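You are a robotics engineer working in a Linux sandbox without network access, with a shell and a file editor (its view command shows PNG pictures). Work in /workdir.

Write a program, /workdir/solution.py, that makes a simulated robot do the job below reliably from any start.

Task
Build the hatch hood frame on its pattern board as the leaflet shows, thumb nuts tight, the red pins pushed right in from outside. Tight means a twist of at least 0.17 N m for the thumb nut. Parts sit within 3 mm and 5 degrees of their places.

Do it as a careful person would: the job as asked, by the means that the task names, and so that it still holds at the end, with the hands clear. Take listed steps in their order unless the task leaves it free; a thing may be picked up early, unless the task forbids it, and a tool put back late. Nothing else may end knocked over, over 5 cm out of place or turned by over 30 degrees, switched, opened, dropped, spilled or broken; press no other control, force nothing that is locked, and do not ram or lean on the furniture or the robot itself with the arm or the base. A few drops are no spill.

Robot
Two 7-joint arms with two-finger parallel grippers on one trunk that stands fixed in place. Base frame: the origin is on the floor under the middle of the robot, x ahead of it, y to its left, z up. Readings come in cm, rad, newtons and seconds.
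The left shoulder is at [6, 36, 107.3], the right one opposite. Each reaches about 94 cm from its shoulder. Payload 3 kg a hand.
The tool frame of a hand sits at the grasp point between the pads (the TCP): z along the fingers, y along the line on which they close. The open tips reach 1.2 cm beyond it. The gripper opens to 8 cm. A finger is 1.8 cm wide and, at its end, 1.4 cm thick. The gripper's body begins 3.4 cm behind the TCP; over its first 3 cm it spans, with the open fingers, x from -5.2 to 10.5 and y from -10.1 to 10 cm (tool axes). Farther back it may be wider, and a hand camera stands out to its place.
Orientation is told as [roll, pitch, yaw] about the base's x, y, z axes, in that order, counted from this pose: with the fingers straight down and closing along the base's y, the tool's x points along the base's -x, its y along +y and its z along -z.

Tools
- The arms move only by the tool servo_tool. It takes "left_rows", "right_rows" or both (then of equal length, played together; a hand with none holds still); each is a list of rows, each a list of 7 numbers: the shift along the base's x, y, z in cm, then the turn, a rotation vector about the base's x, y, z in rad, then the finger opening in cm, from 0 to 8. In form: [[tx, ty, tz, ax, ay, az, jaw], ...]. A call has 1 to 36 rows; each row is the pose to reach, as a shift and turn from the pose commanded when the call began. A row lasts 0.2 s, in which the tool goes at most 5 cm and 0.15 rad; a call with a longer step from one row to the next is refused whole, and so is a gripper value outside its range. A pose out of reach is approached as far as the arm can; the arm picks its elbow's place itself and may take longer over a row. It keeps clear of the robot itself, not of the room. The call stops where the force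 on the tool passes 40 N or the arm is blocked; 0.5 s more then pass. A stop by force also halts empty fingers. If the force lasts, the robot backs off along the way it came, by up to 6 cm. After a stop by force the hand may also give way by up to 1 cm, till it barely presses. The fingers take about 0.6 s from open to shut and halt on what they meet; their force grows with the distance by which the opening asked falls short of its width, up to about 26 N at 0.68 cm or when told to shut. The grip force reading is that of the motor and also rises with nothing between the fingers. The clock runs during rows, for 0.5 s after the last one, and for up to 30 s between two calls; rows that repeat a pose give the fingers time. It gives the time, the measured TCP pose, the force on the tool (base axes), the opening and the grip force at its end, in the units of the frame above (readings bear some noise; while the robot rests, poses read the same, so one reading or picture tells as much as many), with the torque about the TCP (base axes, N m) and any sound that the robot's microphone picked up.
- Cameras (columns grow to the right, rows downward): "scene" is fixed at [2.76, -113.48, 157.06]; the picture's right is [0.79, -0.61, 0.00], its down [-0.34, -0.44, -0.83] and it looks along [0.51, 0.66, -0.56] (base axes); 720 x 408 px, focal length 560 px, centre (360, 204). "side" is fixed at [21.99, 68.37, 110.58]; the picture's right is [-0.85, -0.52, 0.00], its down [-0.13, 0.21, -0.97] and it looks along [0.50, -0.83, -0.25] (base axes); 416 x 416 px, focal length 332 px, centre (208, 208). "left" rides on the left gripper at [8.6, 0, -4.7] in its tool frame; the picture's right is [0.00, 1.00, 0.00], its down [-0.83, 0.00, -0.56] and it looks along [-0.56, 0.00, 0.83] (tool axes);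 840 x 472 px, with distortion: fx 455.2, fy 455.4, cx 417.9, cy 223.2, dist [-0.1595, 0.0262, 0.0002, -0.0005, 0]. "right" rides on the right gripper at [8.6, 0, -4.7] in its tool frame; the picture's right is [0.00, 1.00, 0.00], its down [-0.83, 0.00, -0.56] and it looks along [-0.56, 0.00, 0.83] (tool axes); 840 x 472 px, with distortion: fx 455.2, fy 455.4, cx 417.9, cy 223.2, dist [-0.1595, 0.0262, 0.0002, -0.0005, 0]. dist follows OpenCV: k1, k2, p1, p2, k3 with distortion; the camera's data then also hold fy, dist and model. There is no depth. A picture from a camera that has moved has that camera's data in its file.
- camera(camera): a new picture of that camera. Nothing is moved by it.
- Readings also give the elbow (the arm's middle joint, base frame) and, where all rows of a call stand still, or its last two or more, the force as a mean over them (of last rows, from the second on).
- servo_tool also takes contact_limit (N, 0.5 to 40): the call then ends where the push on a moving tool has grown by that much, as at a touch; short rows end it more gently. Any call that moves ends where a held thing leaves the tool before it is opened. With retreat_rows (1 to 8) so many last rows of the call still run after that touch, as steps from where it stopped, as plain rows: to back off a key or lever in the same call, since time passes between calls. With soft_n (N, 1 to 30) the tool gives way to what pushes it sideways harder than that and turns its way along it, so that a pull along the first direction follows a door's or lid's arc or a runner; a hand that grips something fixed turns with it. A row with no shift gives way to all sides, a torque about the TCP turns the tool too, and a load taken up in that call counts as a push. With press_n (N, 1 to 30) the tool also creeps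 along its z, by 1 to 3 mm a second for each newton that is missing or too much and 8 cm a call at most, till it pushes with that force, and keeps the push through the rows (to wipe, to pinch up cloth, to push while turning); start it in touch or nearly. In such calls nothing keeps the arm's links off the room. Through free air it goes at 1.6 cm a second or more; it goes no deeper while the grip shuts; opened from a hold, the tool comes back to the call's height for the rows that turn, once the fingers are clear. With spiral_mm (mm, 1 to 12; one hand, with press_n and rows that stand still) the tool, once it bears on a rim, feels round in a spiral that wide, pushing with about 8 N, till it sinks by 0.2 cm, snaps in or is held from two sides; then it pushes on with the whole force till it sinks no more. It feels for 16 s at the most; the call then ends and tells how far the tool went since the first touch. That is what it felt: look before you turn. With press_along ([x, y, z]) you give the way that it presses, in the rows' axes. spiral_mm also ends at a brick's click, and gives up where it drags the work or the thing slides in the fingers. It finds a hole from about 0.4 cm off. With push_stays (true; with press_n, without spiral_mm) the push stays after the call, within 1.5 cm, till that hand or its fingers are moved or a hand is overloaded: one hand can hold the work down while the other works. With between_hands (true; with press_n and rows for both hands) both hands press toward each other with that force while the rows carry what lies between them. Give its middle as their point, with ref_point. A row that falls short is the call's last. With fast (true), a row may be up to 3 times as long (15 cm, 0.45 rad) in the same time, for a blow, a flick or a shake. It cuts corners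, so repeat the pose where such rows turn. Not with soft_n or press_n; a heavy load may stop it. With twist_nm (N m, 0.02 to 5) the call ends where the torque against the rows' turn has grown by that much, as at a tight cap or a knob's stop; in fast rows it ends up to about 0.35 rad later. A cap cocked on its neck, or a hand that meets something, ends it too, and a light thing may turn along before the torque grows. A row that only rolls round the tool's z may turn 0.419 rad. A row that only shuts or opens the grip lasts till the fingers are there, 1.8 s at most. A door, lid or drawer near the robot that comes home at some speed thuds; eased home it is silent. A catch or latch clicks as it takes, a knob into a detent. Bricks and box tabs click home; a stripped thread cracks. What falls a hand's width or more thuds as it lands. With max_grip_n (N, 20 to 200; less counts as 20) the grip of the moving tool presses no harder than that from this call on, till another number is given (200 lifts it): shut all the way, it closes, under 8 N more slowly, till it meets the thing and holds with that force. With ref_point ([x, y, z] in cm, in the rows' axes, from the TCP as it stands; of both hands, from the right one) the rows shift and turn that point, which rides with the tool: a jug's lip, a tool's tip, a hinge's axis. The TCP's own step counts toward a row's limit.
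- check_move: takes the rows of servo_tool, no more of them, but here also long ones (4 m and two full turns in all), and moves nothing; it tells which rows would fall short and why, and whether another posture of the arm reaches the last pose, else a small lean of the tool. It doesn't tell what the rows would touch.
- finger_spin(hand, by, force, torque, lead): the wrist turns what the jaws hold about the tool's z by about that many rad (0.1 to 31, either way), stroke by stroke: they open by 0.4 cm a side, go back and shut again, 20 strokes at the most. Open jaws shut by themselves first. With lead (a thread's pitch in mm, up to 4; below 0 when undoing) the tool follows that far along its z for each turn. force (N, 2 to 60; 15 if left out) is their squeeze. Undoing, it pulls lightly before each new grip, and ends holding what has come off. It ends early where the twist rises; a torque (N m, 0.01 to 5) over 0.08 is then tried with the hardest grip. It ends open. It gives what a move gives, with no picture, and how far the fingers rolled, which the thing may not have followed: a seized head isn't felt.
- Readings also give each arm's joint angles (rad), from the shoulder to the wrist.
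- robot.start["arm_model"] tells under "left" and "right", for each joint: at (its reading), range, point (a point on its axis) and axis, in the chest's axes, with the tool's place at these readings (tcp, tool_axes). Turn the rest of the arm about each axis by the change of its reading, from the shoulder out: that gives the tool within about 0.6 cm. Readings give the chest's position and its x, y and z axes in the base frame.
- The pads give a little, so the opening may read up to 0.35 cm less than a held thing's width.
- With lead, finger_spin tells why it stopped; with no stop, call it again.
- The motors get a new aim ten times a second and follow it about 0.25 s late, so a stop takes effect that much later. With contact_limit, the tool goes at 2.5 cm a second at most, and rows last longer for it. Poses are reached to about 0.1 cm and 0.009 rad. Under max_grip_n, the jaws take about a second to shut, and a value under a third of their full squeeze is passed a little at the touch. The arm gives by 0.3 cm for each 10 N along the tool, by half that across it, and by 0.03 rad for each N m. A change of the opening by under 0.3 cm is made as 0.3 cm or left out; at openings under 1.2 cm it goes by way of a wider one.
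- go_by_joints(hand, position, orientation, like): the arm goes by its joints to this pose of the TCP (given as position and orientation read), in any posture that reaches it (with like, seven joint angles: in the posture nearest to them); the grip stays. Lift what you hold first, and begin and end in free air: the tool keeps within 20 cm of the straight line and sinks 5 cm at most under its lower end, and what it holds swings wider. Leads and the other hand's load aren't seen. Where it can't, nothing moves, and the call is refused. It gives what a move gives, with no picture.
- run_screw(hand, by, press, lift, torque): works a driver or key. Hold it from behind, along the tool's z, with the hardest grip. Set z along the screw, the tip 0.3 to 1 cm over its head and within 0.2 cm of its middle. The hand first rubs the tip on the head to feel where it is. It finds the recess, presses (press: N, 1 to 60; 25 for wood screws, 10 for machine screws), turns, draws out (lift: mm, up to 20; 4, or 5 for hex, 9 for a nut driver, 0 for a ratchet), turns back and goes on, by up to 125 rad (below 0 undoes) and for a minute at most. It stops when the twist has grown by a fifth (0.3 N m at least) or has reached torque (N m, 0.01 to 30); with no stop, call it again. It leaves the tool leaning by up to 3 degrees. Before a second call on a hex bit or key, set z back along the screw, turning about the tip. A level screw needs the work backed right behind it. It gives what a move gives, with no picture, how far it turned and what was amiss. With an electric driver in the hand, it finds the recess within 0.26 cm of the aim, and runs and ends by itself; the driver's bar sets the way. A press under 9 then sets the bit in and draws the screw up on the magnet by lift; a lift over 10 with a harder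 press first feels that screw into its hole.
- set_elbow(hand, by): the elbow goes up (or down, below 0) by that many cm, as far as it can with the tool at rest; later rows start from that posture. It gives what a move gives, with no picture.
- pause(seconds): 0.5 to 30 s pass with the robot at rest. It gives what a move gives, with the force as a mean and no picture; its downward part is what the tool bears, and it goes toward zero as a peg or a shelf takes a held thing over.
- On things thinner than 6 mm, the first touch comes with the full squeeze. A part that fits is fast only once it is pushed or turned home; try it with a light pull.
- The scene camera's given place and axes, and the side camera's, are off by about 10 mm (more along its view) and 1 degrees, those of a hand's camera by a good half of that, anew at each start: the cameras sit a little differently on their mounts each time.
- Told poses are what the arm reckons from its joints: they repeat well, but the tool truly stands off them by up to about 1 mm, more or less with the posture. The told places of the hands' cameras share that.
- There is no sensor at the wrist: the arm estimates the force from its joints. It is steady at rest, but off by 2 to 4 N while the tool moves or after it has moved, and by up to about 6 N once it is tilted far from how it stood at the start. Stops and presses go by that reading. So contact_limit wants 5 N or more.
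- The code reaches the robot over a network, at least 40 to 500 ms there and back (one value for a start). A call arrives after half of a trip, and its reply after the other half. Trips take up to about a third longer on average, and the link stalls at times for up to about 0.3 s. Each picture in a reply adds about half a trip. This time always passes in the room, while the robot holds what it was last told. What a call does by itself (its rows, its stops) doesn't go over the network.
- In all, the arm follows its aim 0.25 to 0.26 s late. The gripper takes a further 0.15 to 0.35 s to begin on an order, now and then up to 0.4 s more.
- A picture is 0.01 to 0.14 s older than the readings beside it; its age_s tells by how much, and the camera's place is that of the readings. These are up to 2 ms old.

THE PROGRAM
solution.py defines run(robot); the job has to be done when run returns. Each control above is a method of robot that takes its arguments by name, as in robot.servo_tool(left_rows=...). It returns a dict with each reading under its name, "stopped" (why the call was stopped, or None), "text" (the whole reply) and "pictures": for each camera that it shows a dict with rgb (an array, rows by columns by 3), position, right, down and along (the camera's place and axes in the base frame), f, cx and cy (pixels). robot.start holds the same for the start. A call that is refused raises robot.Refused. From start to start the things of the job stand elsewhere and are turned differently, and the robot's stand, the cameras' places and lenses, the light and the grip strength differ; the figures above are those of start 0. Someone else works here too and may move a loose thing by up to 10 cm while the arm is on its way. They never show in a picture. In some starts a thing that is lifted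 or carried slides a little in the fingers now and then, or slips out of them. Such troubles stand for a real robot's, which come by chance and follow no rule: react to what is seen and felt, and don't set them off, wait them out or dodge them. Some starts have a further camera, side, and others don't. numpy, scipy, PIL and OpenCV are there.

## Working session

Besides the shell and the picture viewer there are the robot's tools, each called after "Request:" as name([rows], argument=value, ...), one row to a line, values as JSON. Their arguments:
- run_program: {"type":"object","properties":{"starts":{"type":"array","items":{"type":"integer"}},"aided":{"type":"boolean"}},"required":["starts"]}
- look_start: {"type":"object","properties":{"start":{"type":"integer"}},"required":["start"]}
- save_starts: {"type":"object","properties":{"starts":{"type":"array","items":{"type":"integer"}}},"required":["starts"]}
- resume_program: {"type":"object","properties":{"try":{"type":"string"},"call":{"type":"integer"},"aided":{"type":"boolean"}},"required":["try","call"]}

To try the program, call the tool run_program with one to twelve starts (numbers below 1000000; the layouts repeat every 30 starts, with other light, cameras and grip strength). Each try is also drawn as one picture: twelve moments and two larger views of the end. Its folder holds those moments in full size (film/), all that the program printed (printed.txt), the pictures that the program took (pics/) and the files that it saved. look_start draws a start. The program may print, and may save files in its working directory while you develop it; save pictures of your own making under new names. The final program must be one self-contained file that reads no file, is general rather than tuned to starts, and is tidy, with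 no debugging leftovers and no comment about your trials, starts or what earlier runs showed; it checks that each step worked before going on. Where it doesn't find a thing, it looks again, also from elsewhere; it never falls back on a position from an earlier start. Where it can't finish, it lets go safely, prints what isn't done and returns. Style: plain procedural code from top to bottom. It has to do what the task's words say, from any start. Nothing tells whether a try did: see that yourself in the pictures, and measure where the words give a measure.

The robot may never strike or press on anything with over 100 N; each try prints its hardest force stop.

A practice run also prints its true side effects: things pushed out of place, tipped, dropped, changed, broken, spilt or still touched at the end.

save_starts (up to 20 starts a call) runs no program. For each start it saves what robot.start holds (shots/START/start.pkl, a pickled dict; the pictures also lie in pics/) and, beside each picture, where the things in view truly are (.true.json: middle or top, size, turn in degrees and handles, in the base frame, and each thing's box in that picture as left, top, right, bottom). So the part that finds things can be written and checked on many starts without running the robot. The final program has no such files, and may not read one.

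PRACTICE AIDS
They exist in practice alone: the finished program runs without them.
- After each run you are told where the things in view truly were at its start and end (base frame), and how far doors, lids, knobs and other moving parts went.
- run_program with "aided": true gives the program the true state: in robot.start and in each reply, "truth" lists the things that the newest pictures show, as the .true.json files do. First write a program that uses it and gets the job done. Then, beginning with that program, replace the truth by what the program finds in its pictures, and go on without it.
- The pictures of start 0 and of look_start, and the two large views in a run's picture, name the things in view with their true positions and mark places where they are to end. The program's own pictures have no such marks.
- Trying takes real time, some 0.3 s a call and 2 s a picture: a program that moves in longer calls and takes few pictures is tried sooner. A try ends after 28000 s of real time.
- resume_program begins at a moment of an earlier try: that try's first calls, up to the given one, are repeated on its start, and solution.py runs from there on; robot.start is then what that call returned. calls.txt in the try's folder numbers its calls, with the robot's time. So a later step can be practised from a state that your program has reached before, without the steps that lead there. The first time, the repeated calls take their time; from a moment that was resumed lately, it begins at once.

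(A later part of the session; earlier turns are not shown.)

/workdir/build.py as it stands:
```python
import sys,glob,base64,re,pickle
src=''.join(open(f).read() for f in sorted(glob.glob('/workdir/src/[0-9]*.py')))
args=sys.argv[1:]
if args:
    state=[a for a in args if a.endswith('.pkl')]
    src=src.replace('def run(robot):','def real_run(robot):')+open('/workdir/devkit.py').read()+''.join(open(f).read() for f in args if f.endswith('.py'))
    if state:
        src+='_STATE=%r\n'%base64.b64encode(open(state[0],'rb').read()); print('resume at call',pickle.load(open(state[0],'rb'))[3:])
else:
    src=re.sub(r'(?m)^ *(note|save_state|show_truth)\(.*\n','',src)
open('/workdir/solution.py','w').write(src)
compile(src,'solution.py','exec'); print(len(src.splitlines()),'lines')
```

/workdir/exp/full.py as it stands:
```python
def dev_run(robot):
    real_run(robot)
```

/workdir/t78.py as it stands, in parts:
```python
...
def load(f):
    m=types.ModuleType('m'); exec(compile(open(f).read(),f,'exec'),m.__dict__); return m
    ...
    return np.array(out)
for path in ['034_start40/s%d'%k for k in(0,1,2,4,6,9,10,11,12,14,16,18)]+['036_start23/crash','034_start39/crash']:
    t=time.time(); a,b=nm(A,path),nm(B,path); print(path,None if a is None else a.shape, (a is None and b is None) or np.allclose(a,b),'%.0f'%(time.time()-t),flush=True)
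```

```bash
cd /workdir && export OMP_NUM_THREADS=1 OPENBLAS_NUM_THREADS=1 && sed -i "s#\['034_start40/s%d'%k for k in(0,1,2,4,6,9,10,11,12,14,16,18)\]#['034_start41/s%d'%k for k in(10,11,12,14,16,18)]#" t78.py && timeout 560 python t78.py; cp -r src tmp/src_037b; python build.py exp/full.py
```

```text
tables same
034_start41/s10 (3, 4, 4) True 18
034_start41/s11 (3, 4, 4) True 6
034_start41/s12 (3, 4, 4) True 25
034_start41/s14 (3, 4, 4) True 13
034_start41/s16 (3, 4, 4) True 2
034_start41/s18 (3, 4, 4) True 1
036_start23/crash (4, 4, 4) True 76
034_start39/crash (3, 4, 4) True 25
2418 lines
```

Request:
run_program(starts=[51,52,53,54,55,56,57,58,59,60,61,62], aided=false)

```text
start 51: the program ran to its end; ended at 1898 s after 910 calls; force stops 0; side effects: none; picture: runs/037_start51/film.png
truly, at the start (base frame, cm): teak pad middle [74.5, 10.4, 75.0], turned -92.0 degrees; teak pad middle [80.9, 16.9, 75.0], turned -89.0 degrees; deck mount middle [66.8, -50.8, 75.6], turned -84.0 degrees; quick pin middle [55.1, -14.2, 74.7], turned 170.0 degrees; deck mount middle [55.3, -48.4, 75.6], turned 176.0 degrees; quick pin middle [57.0, -24.9, 74.7], turned -176.0 degrees; deck mount middle [85.6, -53.2, 75.6], turned -30.0 degrees; quick pin middle [55.2, -33.2, 74.7], turned -175.0 degrees; deck mount middle [78.8, -53.5, 75.6], turned -174.0 degrees; quick pin middle [57.8, -40.0, 74.7], turned 179.0 degrees; hood bow middle [74.0, 32.1, 83.6], turned 0.0 degrees; hood bow middle [74.0, 24.9, 83.6], turned 0.0 degrees; roof batten middle [74.4, -32.4, 74.5], turned -83.0 degrees; roof batten middle [73.6, -38.7, 74.5], turned -93.0 degrees; roof batten middle [79.8, -44.1, 74.5], turned -92.0 degrees; thumb nut middle [58.8,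 18.0, 75.0], turned 104.0 degrees
truly, at the end (base frame, cm): teak pad middle [75.8, -24.0, 76.2], turned -90.0 degrees; teak pad middle [75.8, 2.0, 76.2], turned -90.0 degrees; deck mount middle [84.4, -24.0, 78.0], turned -90.0 degrees; quick pin middle [64.8, -25.0, 78.5], turned -7.0 degrees; deck mount middle [84.2, 1.9, 78.0], turned -90.0 degrees; quick pin middle [64.7, 3.1, 78.5], turned 175.0 degrees; deck mount middle [67.3, -24.0, 78.0], turned 90.0 degrees; quick pin middle [86.7, 3.0, 78.5], turned -3.0 degrees; deck mount middle [67.2, 2.0, 78.0], turned 90.0 degrees; quick pin middle [86.9, -25.1, 78.5], turned 8.0 degrees; hood bow middle [86.8, -11.0, 85.7], turned -90.0 degrees; hood bow middle [64.8, -11.0, 85.7], turned -90.0 degrees; roof batten middle [75.7, -16.5, 93.4], turned -90.0 degrees; roof batten middle [75.8, -5.5, 93.4], turned -90.0 degrees; roof batten middle [75.7, -11.0, 93.4], turned -90.0 degrees; thumb nut middle [70.0, -24.0, 77.9], turned 88.0 degrees
The frame is built.

start 52: the program ran to its end; ended at 2003 s after 926 calls; force stops 0; side effects: none; picture: runs/037_start52/film.png
truly, at the start (base frame, cm): teak pad middle [74.0, 11.3, 75.0], turned -84.0 degrees; teak pad middle [73.0, 19.2, 75.0], turned -89.0 degrees; deck mount middle [71.9, -50.1, 75.6], turned -103.0 degrees; quick pin middle [58.2, -14.9, 74.7], turned 165.0 degrees; deck mount middle [53.8, -39.6, 75.6], turned -178.0 degrees; quick pin middle [57.5, -23.5, 74.7], turned 175.0 degrees; deck mount middle [86.0, -53.4, 75.6], turned -14.0 degrees; quick pin middle [57.7, -31.8, 74.7], turned 176.0 degrees; deck mount middle [57.3, -51.7, 75.6], turned -156.0 degrees; quick pin middle [58.5, -42.0, 74.7], turned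 171.0 degrees; hood bow middle [74.0, 32.1, 83.6], turned 0.0 degrees; hood bow middle [74.0, 24.9, 83.6], turned 0.0 degrees; roof batten middle [74.3, -31.0, 74.5], turned -90.0 degrees; roof batten middle [80.3, -37.3, 74.5], turned -81.0 degrees; roof batten middle [75.0, -42.9, 74.5], turned -91.0 degrees; thumb nut middle [55.7, 16.6, 75.0], turned -4.0 degrees
truly, at the end (base frame, cm): teak pad middle [75.9, -24.0, 76.2], turned -90.0 degrees; teak pad middle [75.8, 2.0, 76.2], turned 90.0 degrees; deck mount middle [84.3, -24.0, 78.0], turned -90.0 degrees; quick pin middle [64.9, -25.0, 78.5], turned -7.0 degrees; deck mount middle [84.3, 2.0, 78.0], turned -91.0 degrees; quick pin middle [64.7, 3.0, 78.5], turned 175.0 degrees; deck mount middle [67.3, -23.9, 78.0], turned 90.0 degrees; quick pin middle [86.7, 3.0, 78.5], turned -5.0 degrees; deck mount middle [67.3, 2.0, 78.0], turned 90.0 degrees; quick pin middle [86.9, -25.0, 78.5], turned 8.0 degrees; hood bow middle [86.8, -11.0, 85.7], turned -90.0 degrees; hood bow middle [64.8, -11.0, 85.7], turned -90.0 degrees; roof batten middle [75.8, -16.4, 93.4], turned -90.0 degrees; roof batten middle [75.8, -10.9, 93.4], turned -90.0 degrees; roof batten middle [75.7, -5.4, 93.4], turned 90.0 degrees; thumb nut middle [70.0, 2.0, 77.9], turned -27.0 degrees
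The frame is built.

start 53: the program ran to its end; ended at 2144 s after 948 calls; force stops 0; side effects: none; picture: runs/037_start53/film.png
truly, at the start (base frame, cm): teak pad middle [74.3, 12.3, 75.0], turned -88.0 degrees; teak pad middle [74.0, 18.0, 75.0], turned -90.0 degrees; deck mount middle [90.3, -51.1, 75.6], turned 125.0 degrees; quick pin middle [56.4, -15.0, 74.7], turned 159.0 degrees; deck mount middle [63.1, -55.2, 75.6], turned 138.0 degrees; quick pin middle [59.6, -23.8, 74.7], turned 177.0 degrees; deck mount middle [76.4, -47.1, 75.6], turned -84.0 degrees; quick pin middle [56.5, -31.2, 74.7], turned 170.0 degrees; deck mount middle [74.1, -53.3, 75.6], turned -95.0 degrees; quick pin middle [60.2, -43.2, 74.7], turned 171.0 degrees; hood bow middle [74.0, 32.1, 83.6], turned 0.0 degrees; hood bow middle [74.0, 24.9, 83.6], turned 0.0 degrees; roof batten middle [76.0, -32.4, 74.5], turned -90.0 degrees; roof batten middle [78.7, -39.0, 74.5], turned 91.0 degrees; roof batten middle [76.0, -42.8, 74.5], turned -90.0 degrees; thumb nut middle [56.2, 13.5, 75.0], turned -171.0 degrees
truly, at the end (base frame, cm): teak pad middle [75.8, -24.0, 76.2], turned -90.0 degrees; teak pad middle [75.8, 2.0, 76.2], turned -90.0 degrees; deck mount middle [67.3, -24.0, 78.0], turned 91.0 degrees; quick pin middle [64.7, 3.0, 78.5], turned 175.0 degrees; deck mount middle [67.3, 2.0, 78.0], turned 90.0 degrees; quick pin middle [64.8, -25.1, 78.5], turned -7.0 degrees; deck mount middle [84.4, -24.0, 78.0], turned -90.0 degrees; quick pin middle [86.8, 3.1, 78.5], turned -5.0 degrees; deck mount middle [84.4, 2.0, 78.0], turned -89.0 degrees; quick pin middle [86.8, -25.1, 78.5], turned 8.0 degrees; hood bow middle [86.9,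 -11.0, 85.7], turned -90.0 degrees; hood bow middle [64.8, -11.0, 85.7], turned -90.0 degrees; roof batten middle [75.8, -5.4, 93.4], turned 90.0 degrees; roof batten middle [75.8, -10.9, 93.4], turned -90.0 degrees; roof batten middle [75.8, -16.4, 93.4], turned -90.0 degrees; thumb nut middle [70.0, 2.0, 77.9], turned 167.0 degrees
Trying again, as the pin is not where it was.
Trying again, as the right hand was stopped on its way.
Trying again, as the batten did not come up.
The frame is built.

start 54: the program ran to its end; ended at 2051 s after 881 calls; force stops 0; side effects: none; picture: runs/037_start54/film.png
truly, at the start (base frame, cm): teak pad middle [74.0, 11.2, 75.0], turned -90.0 degrees; teak pad middle [79.4, 17.7, 75.0], turned 83.0 degrees; deck mount middle [64.0, -53.4, 75.6], turned 4.0 degrees; quick pin middle [57.6, -14.9, 74.7], turned -163.0 degrees; deck mount middle [57.7, -51.5, 75.6], turned 173.0 degrees; quick pin middle [57.0, -24.7, 74.7], turned -178.0 degrees; deck mount middle [73.3, -48.3, 75.6], turned -88.0 degrees; quick pin middle [56.6, -32.6, 74.7], turned -163.0 degrees; deck mount middle [86.7, -54.8, 75.6], turned -86.0 degrees; quick pin middle [54.7, -41.5, 74.7], turned 174.0 degrees; hood bow middle [74.0, 32.1, 83.6], turned 0.0 degrees; hood bow middle [74.0, 24.9, 83.6], turned 0.0 degrees; roof batten middle [74.7, -31.9, 74.5], turned -86.0 degrees; roof batten middle [73.0, -38.2, 74.5], turned -87.0 degrees; roof batten middle [76.1, -44.1, 74.5], turned -89.0 degrees; thumb nut middle [57.2, 9.3, 75.0], turned -90.0 degrees
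truly, at the end (base frame, cm): teak pad middle [75.8, -23.9, 76.2], turned -90.0 degrees; teak pad middle [75.8, 2.0, 76.2], turned -90.0 degrees; deck mount middle [84.3, -24.0, 78.0], turned -90.0 degrees; quick pin middle [64.7, 3.0, 78.5], turned 173.0 degrees; deck mount middle [84.2, 2.0, 78.0], turned -90.0 degrees; quick pin middle [64.7, -25.0, 78.5], turned -7.0 degrees; deck mount middle [67.2, 2.0, 78.0], turned 90.0 degrees; quick pin middle [86.7, 3.0, 78.5], turned -5.0 degrees; deck mount middle [67.2, -23.9, 78.0], turned 90.0 degrees; quick pin middle [86.9, -25.0, 78.5], turned 9.0 degrees; hood bow middle [86.8, -11.0, 85.7], turned -90.0 degrees; hood bow middle [64.7, -11.0, 85.7], turned -90.0 degrees; roof batten middle [75.7, -16.5, 93.4], turned -90.0 degrees; roof batten middle [75.8, -5.5, 93.4], turned -90.0 degrees; roof batten middle [75.7, -11.0, 93.4], turned -90.0 degrees; thumb nut middle [81.6, 2.0, 77.9], turned -108.0 degrees
Trying again, as the pin is not where it was.
The frame is built.

start 55: the program ran to its end; ended at 2022 s after 934 calls; force stops 0; side effects: none; picture: runs/037_start55/film.png
truly, at the start (base frame, cm): teak pad middle [70.1, 10.0, 75.0], turned -88.0 degrees; teak pad middle [84.8, 17.3, 75.0], turned 96.0 degrees; deck mount middle [63.7, -53.3, 75.6], turned -3.0 degrees; quick pin middle [56.9, -14.7, 74.7], turned -158.0 degrees; deck mount middle [93.5, -43.8, 75.6], turned -11.0 degrees; quick pin middle [58.9, -23.5, 74.7], turned -169.0 degrees; deck mount middle [82.0, -52.1, 75.6], turned -105.0 degrees; quick pin middle [55.3, -32.5, 74.7], turned 177.0 degrees; deck mount middle [74.1, -57.8, 75.6], turned -95.0 degrees; quick pin middle [59.4, -44.7,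 74.7], turned 179.0 degrees; hood bow middle [74.0, 32.1, 83.6], turned 0.0 degrees; hood bow middle [74.0, 24.9, 83.6], turned 0.0 degrees; roof batten middle [75.1, -32.1, 74.5], turned -86.0 degrees; roof batten middle [75.9, -38.6, 74.5], turned -87.0 degrees; roof batten middle [75.8, -43.8, 74.5], turned -87.0 degrees; thumb nut middle [55.6, 21.8, 75.0], turned -68.0 degrees
truly, at the end (base frame, cm): teak pad middle [75.8, -24.0, 76.2], turned -90.0 degrees; teak pad middle [75.8, 2.0, 76.2], turned 90.0 degrees; deck mount middle [84.3, 1.9, 78.0], turned -90.0 degrees; quick pin middle [64.7, 3.0, 78.5], turned 172.0 degrees; deck mount middle [67.3, -24.0, 78.0], turned 90.0 degrees; quick pin middle [64.9, -25.1, 78.5], turned -8.0 degrees; deck mount middle [67.2, 2.0, 78.0], turned 90.0 degrees; quick pin middle [86.7, 3.0, 78.5], turned -4.0 degrees; deck mount middle [84.4, -24.0, 78.0], turned -90.0 degrees; quick pin middle [86.8, -25.0, 78.5], turned 8.0 degrees; hood bow middle [86.8, -11.0, 85.7], turned -90.0 degrees; hood bow middle [64.8, -11.0, 85.7], turned -90.0 degrees; roof batten middle [75.8, -16.6, 93.4], turned -90.0 degrees; roof batten middle [75.8, -5.5, 93.4], turned -90.0 degrees; roof batten middle [75.8, -11.1, 93.4], turned -90.0 degrees; thumb nut middle [70.0, 2.0, 77.9], turned -93.0 degrees
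Trying again, as the right hand was stopped on its way.
The frame is built.

start 56: the program ran to its end; ended at 2362 s after 943 calls; force stops 0; side effects: none; picture: runs/037_start56/film.png
truly, at the start (base frame, cm): teak pad middle [73.0, 10.8, 75.0], turned -84.0 degrees; teak pad middle [77.6, 18.3, 75.0], turned -91.0 degrees; deck mount middle [59.5, -50.4, 75.6], turned 159.0 degrees; quick pin middle [54.7, -14.1, 74.7], turned -175.0 degrees; deck mount middle [71.2, -52.4, 75.6], turned 125.0 degrees; quick pin middle [59.2, -18.6, 74.7], turned 170.0 degrees; deck mount middle [85.2, -48.4, 75.6], turned -104.0 degrees; quick pin middle [55.5, -29.2, 74.7], turned -172.0 degrees; deck mount middle [85.8, -56.5, 75.6], turned -92.0 degrees; quick pin middle [60.1, -41.1, 74.7], turned 174.0 degrees; hood bow middle [74.0, 32.1, 83.6], turned 0.0 degrees; hood bow middle [74.0, 24.9, 83.6], turned 0.0 degrees; roof batten middle [73.5, -33.3, 74.5], turned -87.0 degrees; roof batten middle [76.1, -38.4, 74.5], turned -87.0 degrees; roof batten middle [76.0, -42.8, 74.5], turned -90.0 degrees; thumb nut middle [55.5, 7.8, 75.0], turned -43.0 degrees
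truly, at the end (base frame, cm): teak pad middle [75.8, -23.9, 76.2], turned -90.0 degrees; teak pad middle [75.8, 2.0, 76.2], turned 90.0 degrees; deck mount middle [84.3, 1.9, 78.0], turned -90.0 degrees; quick pin middle [64.8, 3.0, 78.5], turned 174.0 degrees; deck mount middle [67.3, -23.9, 78.0], turned 90.0 degrees; quick pin middle [64.8, -25.0, 78.5], turned -6.0 degrees; deck mount middle [84.3, -24.0, 78.0], turned -90.0 degrees; quick pin middle [86.8, 3.0, 78.5], turned -4.0 degrees; deck mount middle [67.3, 2.0, 78.0], turned 90.0 degrees; quick pin middle [86.8, -25.1, 78.5], turned 9.0 degrees; hood bow middle [86.8, -11.0, 85.7], turned -90.0 degrees; hood bow middle [64.8, -11.0, 85.7], turned -90.0 degrees; roof batten middle [75.8, -16.4, 93.4], turned -90.0 degrees; roof batten middle [75.8, -10.9, 93.4], turned -90.0 degrees; roof batten middle [75.8, -5.5, 93.4], turned -90.0 degrees; thumb nut middle [70.0, 2.0, 77.9], turned -66.0 degrees
Trying again, as the fingers missed the nut.
The frame is built.

start 57: the program ran to its end; ended at 1957 s after 904 calls; force stops 0; side effects: none; picture: runs/037_start57/film.png
truly, at the start (base frame, cm): teak pad middle [74.4, 10.1, 75.0], turned -93.0 degrees; teak pad middle [75.7, 18.3, 75.0], turned -91.0 degrees; deck mount middle [61.8, -48.2, 75.6], turned -94.0 degrees; quick pin middle [57.9, -14.2, 74.7], turned 168.0 degrees; deck mount middle [62.5, -55.7, 75.6], turned 2.0 degrees; quick pin middle [58.8, -23.6, 74.7], turned 161.0 degrees; deck mount middle [73.0, -53.0, 75.6], turned -3.0 degrees; quick pin middle [56.0, -31.6, 74.7], turned -180.0 degrees; deck mount middle [88.3, -52.7, 75.6], turned 91.0 degrees; quick pin middle [59.4, -40.2, 74.7],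 turned 175.0 degrees; hood bow middle [74.0, 32.1, 83.6], turned 0.0 degrees; hood bow middle [74.0, 24.9, 83.6], turned 0.0 degrees; roof batten middle [73.4, -31.1, 74.5], turned -93.0 degrees; roof batten middle [74.7, -38.2, 74.5], turned -95.0 degrees; roof batten middle [76.0, -42.8, 74.5], turned -90.0 degrees; thumb nut middle [57.8, 13.5, 75.0], turned 104.0 degrees
truly, at the end (base frame, cm): teak pad middle [75.8, -24.0, 76.2], turned -90.0 degrees; teak pad middle [75.8, 2.0, 76.2], turned -90.0 degrees; deck mount middle [67.3, 2.0, 78.0], turned 90.0 degrees; quick pin middle [64.8, 3.1, 78.5], turned 174.0 degrees; deck mount middle [84.3, 2.0, 78.0], turned -90.0 degrees; quick pin middle [64.8, -25.0, 78.5], turned -9.0 degrees; deck mount middle [84.3, -23.9, 78.0], turned -89.0 degrees; quick pin middle [86.8, 3.0, 78.5], turned -5.0 degrees; deck mount middle [67.3, -24.0, 78.0], turned 89.0 degrees; quick pin middle [86.8, -25.0, 78.5], turned 9.0 degrees; hood bow middle [86.8, -11.0, 85.7], turned -90.0 degrees; hood bow middle [64.8, -11.0, 85.7], turned -90.0 degrees; roof batten middle [75.8, -16.5, 93.4], turned -90.0 degrees; roof batten middle [75.7, -5.5, 93.4], turned -90.0 degrees; roof batten middle [75.8, -11.0, 93.4], turned -90.0 degrees; thumb nut middle [70.0, 2.0, 77.9], turned 82.0 degrees
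Trying again, as the pad has slipped.
The frame is built.

start 58: the program ran to its end; ended at 1788 s after 851 calls; force stops 0; side effects: none; picture: runs/037_start58/film.png
truly, at the start (base frame, cm): teak pad middle [74.1, 10.7, 75.0], turned -93.0 degrees; teak pad middle [82.3, 17.4, 75.0], turned -87.0 degrees; deck mount middle [64.9, -47.9, 75.6], turned -95.0 degrees; quick pin middle [58.0, -16.5, 74.7], turned 169.0 degrees; deck mount middle [60.9, -54.8, 75.6], turned -98.0 degrees; quick pin middle [56.9, -23.6, 74.7], turned 174.0 degrees; deck mount middle [88.0, -50.6, 75.6], turned 162.0 degrees; quick pin middle [59.5, -33.2, 74.7], turned -180.0 degrees; deck mount middle [75.9, -50.1, 75.6], turned -55.0 degrees; quick pin middle [56.9, -41.4, 74.7], turned -167.0 degrees; hood bow middle [74.0, 32.1, 83.6], turned 0.0 degrees; hood bow middle [74.0, 24.9, 83.6], turned 0.0 degrees; roof batten middle [74.9, -32.4, 74.5], turned -97.0 degrees; roof batten middle [83.5, -38.8, 74.5], turned -90.0 degrees; roof batten middle [76.0, -42.8, 74.5], turned -90.0 degrees; thumb nut middle [55.2, 15.9, 75.0], turned -163.0 degrees
truly, at the end (base frame, cm): teak pad middle [75.8, -24.0, 76.2], turned -90.0 degrees; teak pad middle [75.8, 1.9, 76.2], turned -90.0 degrees; deck mount middle [84.4, -24.0, 78.0], turned -91.0 degrees; quick pin middle [64.8, -25.0, 78.5], turned -7.0 degrees; deck mount middle [67.3, 2.0, 78.0], turned 90.0 degrees; quick pin middle [64.8, 3.0, 78.5], turned 175.0 degrees; deck mount middle [67.3, -23.9, 78.0], turned 90.0 degrees; quick pin middle [86.8, -25.1, 78.5], turned 8.0 degrees; deck mount middle [84.3, 2.0, 78.0], turned -90.0 degrees; quick pin middle [86.7, 3.0, 78.5], turned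 -5.0 degrees; hood bow middle [86.8, -11.0, 85.7], turned -90.0 degrees; hood bow middle [64.8, -11.0, 85.7], turned -90.0 degrees; roof batten middle [75.9, -16.4, 93.4], turned 90.0 degrees; roof batten middle [75.8, -10.9, 93.4], turned -90.0 degrees; roof batten middle [75.8, -5.4, 93.4], turned -90.0 degrees; thumb nut middle [70.0, 2.0, 77.9], turned 172.0 degrees
The frame is built.

start 59: the program ran to its end; ended at 2098 s after 928 calls; force stops 0; side effects: none; picture: runs/037_start59/film.png
truly, at the start (base frame, cm): teak pad middle [72.5, 11.5, 75.0], turned -89.0 degrees; teak pad middle [74.0, 18.0, 75.0], turned -90.0 degrees; deck mount middle [69.9, -51.2, 75.6], turned -154.0 degrees; quick pin middle [56.7, -15.6, 74.7], turned 176.0 degrees; deck mount middle [61.1, -51.5, 75.6], turned 129.0 degrees; quick pin middle [55.9, -24.4, 74.7], turned 179.0 degrees; deck mount middle [88.9, -53.6, 75.6], turned 152.0 degrees; quick pin middle [57.4, -32.5, 74.7], turned -150.0 degrees; deck mount middle [78.9, -52.5, 75.6], turned -95.0 degrees; quick pin middle [56.7, -42.1, 74.7], turned 162.0 degrees; hood bow middle [74.0, 32.1, 83.6], turned 0.0 degrees; hood bow middle [74.0, 24.9, 83.6], turned 0.0 degrees; roof batten middle [76.0, -32.4, 74.5], turned -90.0 degrees; roof batten middle [84.8, -38.0, 74.5], turned -88.0 degrees; roof batten middle [79.2, -44.2, 74.5], turned -91.0 degrees; thumb nut middle [57.6, 18.6, 75.0], turned -62.0 degrees
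truly, at the end (base frame, cm): teak pad middle [75.8, -24.0, 76.2], turned -90.0 degrees; teak pad middle [75.9, 1.9, 76.2], turned -90.0 degrees; deck mount middle [84.3, 1.9, 78.0], turned -90.0 degrees; quick pin middle [64.8, -25.0, 78.5], turned -9.0 degrees; deck mount middle [67.3, 2.0, 78.0], turned 89.0 degrees; quick pin middle [64.9, 3.1, 78.5], turned 174.0 degrees; deck mount middle [67.3, -24.0, 78.0], turned 89.0 degrees; quick pin middle [86.8, -25.1, 78.5], turned 8.0 degrees; deck mount middle [84.4, -24.0, 78.0], turned -90.0 degrees; quick pin middle [86.8, 3.0, 78.5], turned -6.0 degrees; hood bow middle [86.8, -11.0, 85.7], turned -90.0 degrees; hood bow middle [64.8, -11.0, 85.7], turned -90.0 degrees; roof batten middle [75.8, -16.5, 93.4], turned -90.0 degrees; roof batten middle [75.8, -11.0, 93.4], turned -90.0 degrees; roof batten middle [75.9, -5.5, 93.4], turned -90.0 degrees; thumb nut middle [70.0, 2.0, 77.9], turned -81.0 degrees
Trying again, as something is in the way to the pin.
The frame is built.

start 60: the program ran to its end; ended at 1931 s after 883 calls; force stops 0; side effects: none; picture: runs/037_start60/film.png
truly, at the start (base frame, cm): teak pad middle [69.3, 5.0, 75.0], turned -88.0 degrees; teak pad middle [78.8, 11.1, 75.0], turned -88.0 degrees; deck mount middle [67.9, -53.5, 75.6], turned -71.0 degrees; quick pin middle [58.7, -18.3, 74.7], turned -167.0 degrees; deck mount middle [71.6, -59.9, 75.6], turned 94.0 degrees; quick pin middle [56.6, -27.7, 74.7], turned 175.0 degrees; deck mount middle [91.3, -58.2, 75.6], turned -77.0 degrees; quick pin middle [57.3, -34.6, 74.7], turned -150.0 degrees; deck mount middle [57.7, -55.2, 75.6], turned 150.0 degrees; quick pin middle [57.2, -44.8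, 74.7], turned -167.0 degrees; hood bow middle [74.0, 27.1, 83.6], turned 0.0 degrees; hood bow middle [74.0, 19.9, 83.6], turned 0.0 degrees; roof batten middle [75.5, -36.5, 74.5], turned -93.0 degrees; roof batten middle [74.6, -41.3, 74.5], turned -88.0 degrees; roof batten middle [74.2, -47.2, 74.5], turned -93.0 degrees; thumb nut middle [56.2, 12.9, 75.0], turned -107.0 degrees
truly, at the end (base frame, cm): teak pad middle [75.8, -29.0, 76.2], turned -90.0 degrees; teak pad middle [75.8, -3.0, 76.2], turned -90.0 degrees; deck mount middle [84.3, -29.0, 78.0], turned -90.0 degrees; quick pin middle [64.8, -30.0, 78.5], turned -8.0 degrees; deck mount middle [67.3, -3.0, 78.0], turned 91.0 degrees; quick pin middle [64.7, -1.9, 78.5], turned 176.0 degrees; deck mount middle [67.2, -29.0, 78.0], turned 90.0 degrees; quick pin middle [86.8, -30.1, 78.5], turned 8.0 degrees; deck mount middle [84.3, -3.0, 78.0], turned -91.0 degrees; quick pin middle [86.8, -1.9, 78.5], turned -6.0 degrees; hood bow middle [64.7, -16.0, 85.7], turned -90.0 degrees; hood bow middle [86.8, -16.0, 85.7], turned -90.0 degrees; roof batten middle [75.8, -21.6, 93.4], turned 90.0 degrees; roof batten middle [75.8, -16.0, 93.4], turned 90.0 degrees; roof batten middle [75.7, -10.5, 93.4], turned -90.0 degrees; thumb nut middle [81.6, -3.0, 77.9], turned -129.0 degrees
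Trying again, as the pin can't be fitted as it is held.
Trying again, as the right hand was stopped on its way.
The frame is built.

start 61: the program ran to its end; ended at 1910 s after 885 calls; force stops 0; side effects: none; picture: runs/037_start61/film.png
truly, at the start (base frame, cm): teak pad middle [71.4, 10.4, 75.0], turned -88.0 degrees; teak pad middle [74.7, 18.7, 75.0], turned 92.0 degrees; deck mount middle [69.4, -48.3, 75.6], turned -68.0 degrees; quick pin middle [55.3, -16.5, 74.7], turned -173.0 degrees; deck mount middle [65.2, -54.6, 75.6], turned -95.0 degrees; quick pin middle [59.4, -18.1, 74.7], turned 179.0 degrees; deck mount middle [89.7, -48.8, 75.6], turned 113.0 degrees; quick pin middle [56.6, -28.7, 74.7], turned -169.0 degrees; deck mount middle [76.0, -55.5, 75.6], turned -99.0 degrees; quick pin middle [60.2, -38.8, 74.7], turned -169.0 degrees; hood bow middle [74.0, 32.1, 83.6], turned 0.0 degrees; hood bow middle [74.0, 24.9, 83.6], turned 0.0 degrees; roof batten middle [76.0, -32.4, 74.5], turned -90.0 degrees; roof batten middle [77.9, -37.8, 74.5], turned -97.0 degrees; roof batten middle [76.0, -42.8, 74.5], turned -90.0 degrees; thumb nut middle [54.8, 18.6, 75.0], turned 3.0 degrees
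truly, at the end (base frame, cm): teak pad middle [75.8, -24.0, 76.2], turned -90.0 degrees; teak pad middle [75.8, 2.0, 76.2], turned 90.0 degrees; deck mount middle [67.2, 2.0, 78.0], turned 91.0 degrees; quick pin middle [64.7, 3.0, 78.5], turned 173.0 degrees; deck mount middle [84.3, 1.9, 78.0], turned -90.0 degrees; quick pin middle [64.8, -25.0, 78.5], turned -7.0 degrees; deck mount middle [67.3, -24.0, 78.0], turned 90.0 degrees; quick pin middle [86.7, 3.0, 78.5], turned -4.0 degrees; deck mount middle [84.3, -24.0, 78.0], turned -91.0 degrees; quick pin middle [86.7, -25.1, 78.5], turned 8.0 degrees; hood bow middle [86.8, -11.0, 85.7], turned -90.0 degrees; hood bow middle [64.8, -11.0, 85.7], turned -90.0 degrees; roof batten middle [75.8, -16.5, 93.4], turned 90.0 degrees; roof batten middle [75.8, -10.9, 93.4], turned 90.0 degrees; roof batten middle [75.7, -5.4, 93.4], turned -90.0 degrees; thumb nut middle [70.0, 2.0, 77.9], turned -27.0 degrees
Trying again, as the pin is not where it was.
The frame is built.

start 62: the program ran to its end; ended at 1947 s after 932 calls; force stops 0; side effects: none; picture: runs/037_start62/film.png
truly, at the start (base frame, cm): teak pad middle [72.9, 9.6, 75.0], turned -90.0 degrees; teak pad middle [78.1, 18.4, 75.0], turned -93.0 degrees; deck mount middle [57.7, -53.6, 75.6], turned -70.0 degrees; quick pin middle [58.7, -11.1, 74.7], turned 178.0 degrees; deck mount middle [93.7, -48.3, 75.6], turned -3.0 degrees; quick pin middle [57.0, -22.7, 74.7], turned 173.0 degrees; deck mount middle [69.2, -51.8, 75.6], turned -125.0 degrees; quick pin middle [55.6, -32.3, 74.7], turned -179.0 degrees; deck mount middle [83.6, -51.5, 75.6], turned -172.0 degrees; quick pin middle [59.1, -45.2, 74.7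], turned 174.0 degrees; hood bow middle [74.0, 32.1, 83.6], turned 0.0 degrees; hood bow middle [74.0, 24.9, 83.6], turned 0.0 degrees; roof batten middle [73.2, -32.4, 74.5], turned -85.0 degrees; roof batten middle [77.5, -37.9, 74.5], turned -88.0 degrees; roof batten middle [77.5, -43.3, 74.5], turned -88.0 degrees; thumb nut middle [60.3, 18.8, 75.0], turned 28.0 degrees
truly, at the end (base frame, cm): teak pad middle [75.8, -24.0, 76.2], turned -90.0 degrees; teak pad middle [75.8, 2.0, 76.2], turned -90.0 degrees; deck mount middle [84.3, 2.1, 78.0], turned -90.0 degrees; quick pin middle [64.7, -25.1, 78.5], turned -8.0 degrees; deck mount middle [67.2, -23.9, 78.0], turned 89.0 degrees; quick pin middle [64.8, 3.1, 78.5], turned 175.0 degrees; deck mount middle [84.3, -24.0, 78.0], turned -89.0 degrees; quick pin middle [86.8, 3.1, 78.5], turned -8.0 degrees; deck mount middle [67.3, 2.0, 78.0], turned 90.0 degrees; quick pin middle [86.8, -25.1, 78.5], turned 9.0 degrees; hood bow middle [86.8, -11.0, 85.7], turned -90.0 degrees; hood bow middle [64.8, -10.9, 85.7], turned -90.0 degrees; roof batten middle [75.8, -16.4, 93.4], turned 89.0 degrees; roof batten middle [75.8, -10.8, 93.4], turned 90.0 degrees; roof batten middle [75.8, -5.4, 93.4], turned -90.0 degrees; thumb nut middle [70.0, -24.0, 77.9], turned 3.0 degrees
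The frame is built.
```

```bash
cd /workdir; ls runs/037_start51 runs/037_start51/film; for s in 51 52 53 54 55 56 57 58 59 60 61 62; do echo == $s; grep 'built pin\|seated' runs/037_start$s/notes.txt | tail -11 | grep -A0 'built pin'; done; ls shots | head; python - <<'EOF'
import json,glob
f=sorted(glob.glob('shots/*/pics/*.true.json'))[0]; print(f)
d=json.load(open(f)); 
for t in (d if isinstance(d,list) else d.get('things',d)):
    if 'pin' in str(t): print(t)
EOF
```

```text
runs/037_start51:
calls.txt
film
film.png
fits.pkl
log.pkl
notes.txt
pics
printed.txt
s0.pkl
s1.pkl
s10.pkl
s11.pkl
s12.pkl
s13.pkl
s14.pkl
s15.pkl
s16.pkl
s17.pkl
s18.pkl
s19.pkl
s2.pkl
s3.pkl
s4.pkl
s5.pkl
s6.pkl
s7.pkl
s8.pkl
s9.pkl
solution.py

runs/037_start51/film:
00_0s.png
01_46s.png
02_113s.png
03_216s.png
04_306s.png
05_442s.png
06_679s.png
07_934s.png
08_1156s.png
09_1353s.png
10_1673s.png
11_1898s.png
== 51
 733   1557 p130 built pin True [ 0.056 -0.058  0.035] [ 0.011  0.    -0.019]
--
 766   1604 p140 built pin True [-0.04   0.086  0.08 ] [-0.032  0.     0.017]
--
 799   1689 p147 built pin True [ 0.049 -0.145  0.034] [ 0.011 -0.    -0.018]
--
 832   1760 p154 built pin True [-0.048  0.007  0.032] [-0.005  0.    -0.011]
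== 52
 759   1649 p135 built pin True [ 0.023 -0.075  0.013] [ 0.007 -0.    -0.013]
--
 779   1686 p140 built pin True [-0.015  0.001 -0.003] [-0.009 -0.     0.026]
--
 812   1772 p147 built pin True [0.045 0.001 0.015] [ 0.011 -0.    -0.021]
--
 850   1845 p157 built pin True [-0.015 -0.036 -0.004] [-0.005 -0.    -0.013]
== 53
 765   1718 p136 built pin True [ 0.027 -0.122  0.013] [ 0.007  0.    -0.011]
--
 787   1758 p142 built pin True [0.038 0.055 0.02 ] [-0.007  0.     0.016]
--
 823   1852 p150 built pin True [-0.006 -0.062  0.093] [ 0.029 -0.    -0.018]
--
 860   1946 p157 built pin True [0.022 0.162 0.193] [-0.019 -0.    -0.01 ]
== 54
 729   1729 p127 built pin True [ 0.058 -0.071  0.025] [ 0.007 -0.    -0.012]
--
 753   1773 p134 built pin True [-0.112  0.096  0.114] [-0.031  0.     0.011]
--
 773   1819 p139 built pin True [ 0.033 -0.088  0.008] [ 0.003  0.    -0.007]
--
 807   1896 p146 built pin True [0.089 0.097 0.13 ] [-0.025 -0.    -0.009]
== 55
 790   1709 p136 built pin True [ 0.039 -0.067  0.023] [ 0.006  0.    -0.011]
--
 810   1747 p141 built pin True [ 0.029 -0.012  0.007] [-0.008  0.     0.019]
--
 830   1791 p146 built pin True [ 0.018 -0.06   0.01 ] [ 0.004  0.    -0.009]
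--
 868   1884 p154 built pin True [-0.041 -0.014  0.009] [-0.003 -0.    -0.007]
== 56
 794   2007 p145 built pin True [ 0.018 -0.068  0.024] [ 0.009  0.    -0.015]
--
 814   2052 p150 built pin True [-0.072  0.12   0.175] [-0.026  0.     0.017]
--
 844   2120 p158 built pin True [ 0.074 -0.089  0.034] [ 0.012 -0.    -0.027]
--
 873   2195 p165 built pin True [-0.04   0.047  0.027] [-0.008 -0.    -0.016]
== 57
 750   1636 p132 built pin True [ 0.032 -0.06   0.022] [ 0.006  0.    -0.01 ]
--
 770   1672 p137 built pin True [0.008 0.004 0.006] [-0.006 -0.     0.014]
--
 801   1753 p144 built pin True [ 0.032  0.025 -0.008] [ 0.009 -0.    -0.016]
--
 831   1816 p152 built pin True [-0.022 -0.013 -0.003] [-0.002  0.    -0.004]
== 58
 712   1501 p120 built pin True [ 0.046 -0.088  0.032] [ 0.008 -0.    -0.014]
--
 732   1537 p125 built pin True [0.009 0.019 0.008] [-0.003  0.     0.008]
--
 766   1624 p132 built pin True [ 0.013 -0.002 -0.002] [ 0.009 -0.    -0.018]
--
 796   1688 p139 built pin True [-0.039 -0.013  0.027] [-0.007  0.    -0.017]
== 59
 752   1690 p127 built pin True [ 0.027 -0.135  0.019] [ 0.006 -0.    -0.01 ]
--
 773   1730 p132 built pin True [0.035 0.055 0.017] [-0.003  0.     0.007]
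--
 822   1879 p144 built pin True [-0.017 -0.043  0.008] [ 0.011 -0.    -0.019]
--
 852   1945 p151 built pin True [ 0.02   0.106 -0.004] [-0.005  0.    -0.012]
== 60
 723   1572 p129 built pin True [ 0.059 -0.12   0.041] [ 0.016 -0.    -0.022]
--
 743   1609 p134 built pin True [-0.013  0.008 -0.008] [-0.008  0.     0.018]
--
 778   1694 p142 built pin True [0.042 0.032 0.043] [ 0.011  0.    -0.033]
--
 826   1825 p154 built pin True [-0.04  -0.01   0.021] [-0.005  0.    -0.013]
== 61
 759   1660 p138 built pin True [ 0.064 -0.06   0.028] [ 0.008  0.    -0.015]
--
 781   1697 p144 built pin True [0.036 0.06  0.032] [-0.006  0.     0.013]
--
 801   1740 p149 built pin True [ 0.047 -0.076  0.014] [ 0.008  0.    -0.017]
--
 830   1804 p156 built pin True [-0.047  0.054  0.031] [-0.005  0.    -0.01 ]
== 62
 788   1642 p138 built pin True [ 0.06  -0.102  0.026] [ 0.007 -0.    -0.014]
--
 809   1681 p143 built pin True [0.007 0.082 0.004] [-0.005 -0.     0.012]
--
 843   1768 p150 built pin True [ 0.046 -0.083  0.034] [ 0.013  0.    -0.022]
--
 878   1839 p159 built pin True [ 0.043  0.122 -0.012] [-0.004  0.    -0.009]
0
1
10
11
12
13
14
15
16
17
shots/0/pics/000_left.true.json
{'name': 'quick pin', 'centre': [58.7, -18.3, 74.7], 'size': [1.5, 1.5, 5.1], 'yaw': -167.0, 'tilt': 90, 'foot_top_z': [74.0, 75.5], 'box': [185, 56, 243, 85]}
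{'name': 'quick pin', 'centre': [56.6, -27.7, 74.7], 'size': [1.5, 1.5, 5.1], 'yaw': 175.0, 'tilt': 90, 'foot_top_z': [74.0, 75.5], 'box': [78, 43, 138, 70]}
{'name': 'quick pin', 'centre': [57.3, -34.6, 74.7], 'size': [1.5, 1.5, 5.1], 'yaw': -150.0, 'tilt': 90, 'foot_top_z': [74.0, 75.5], 'box': [22, 50, 62, 93]}
{'name': 'quick pin', 'centre': [57.2, -44.8, 74.7], 'size': [1.5, 1.5, 5.1], 'yaw': -167.0, 'tilt': 90, 'foot_top_z': [74.0, 75.5], 'box': [-36, 66, -21, 86]}
```

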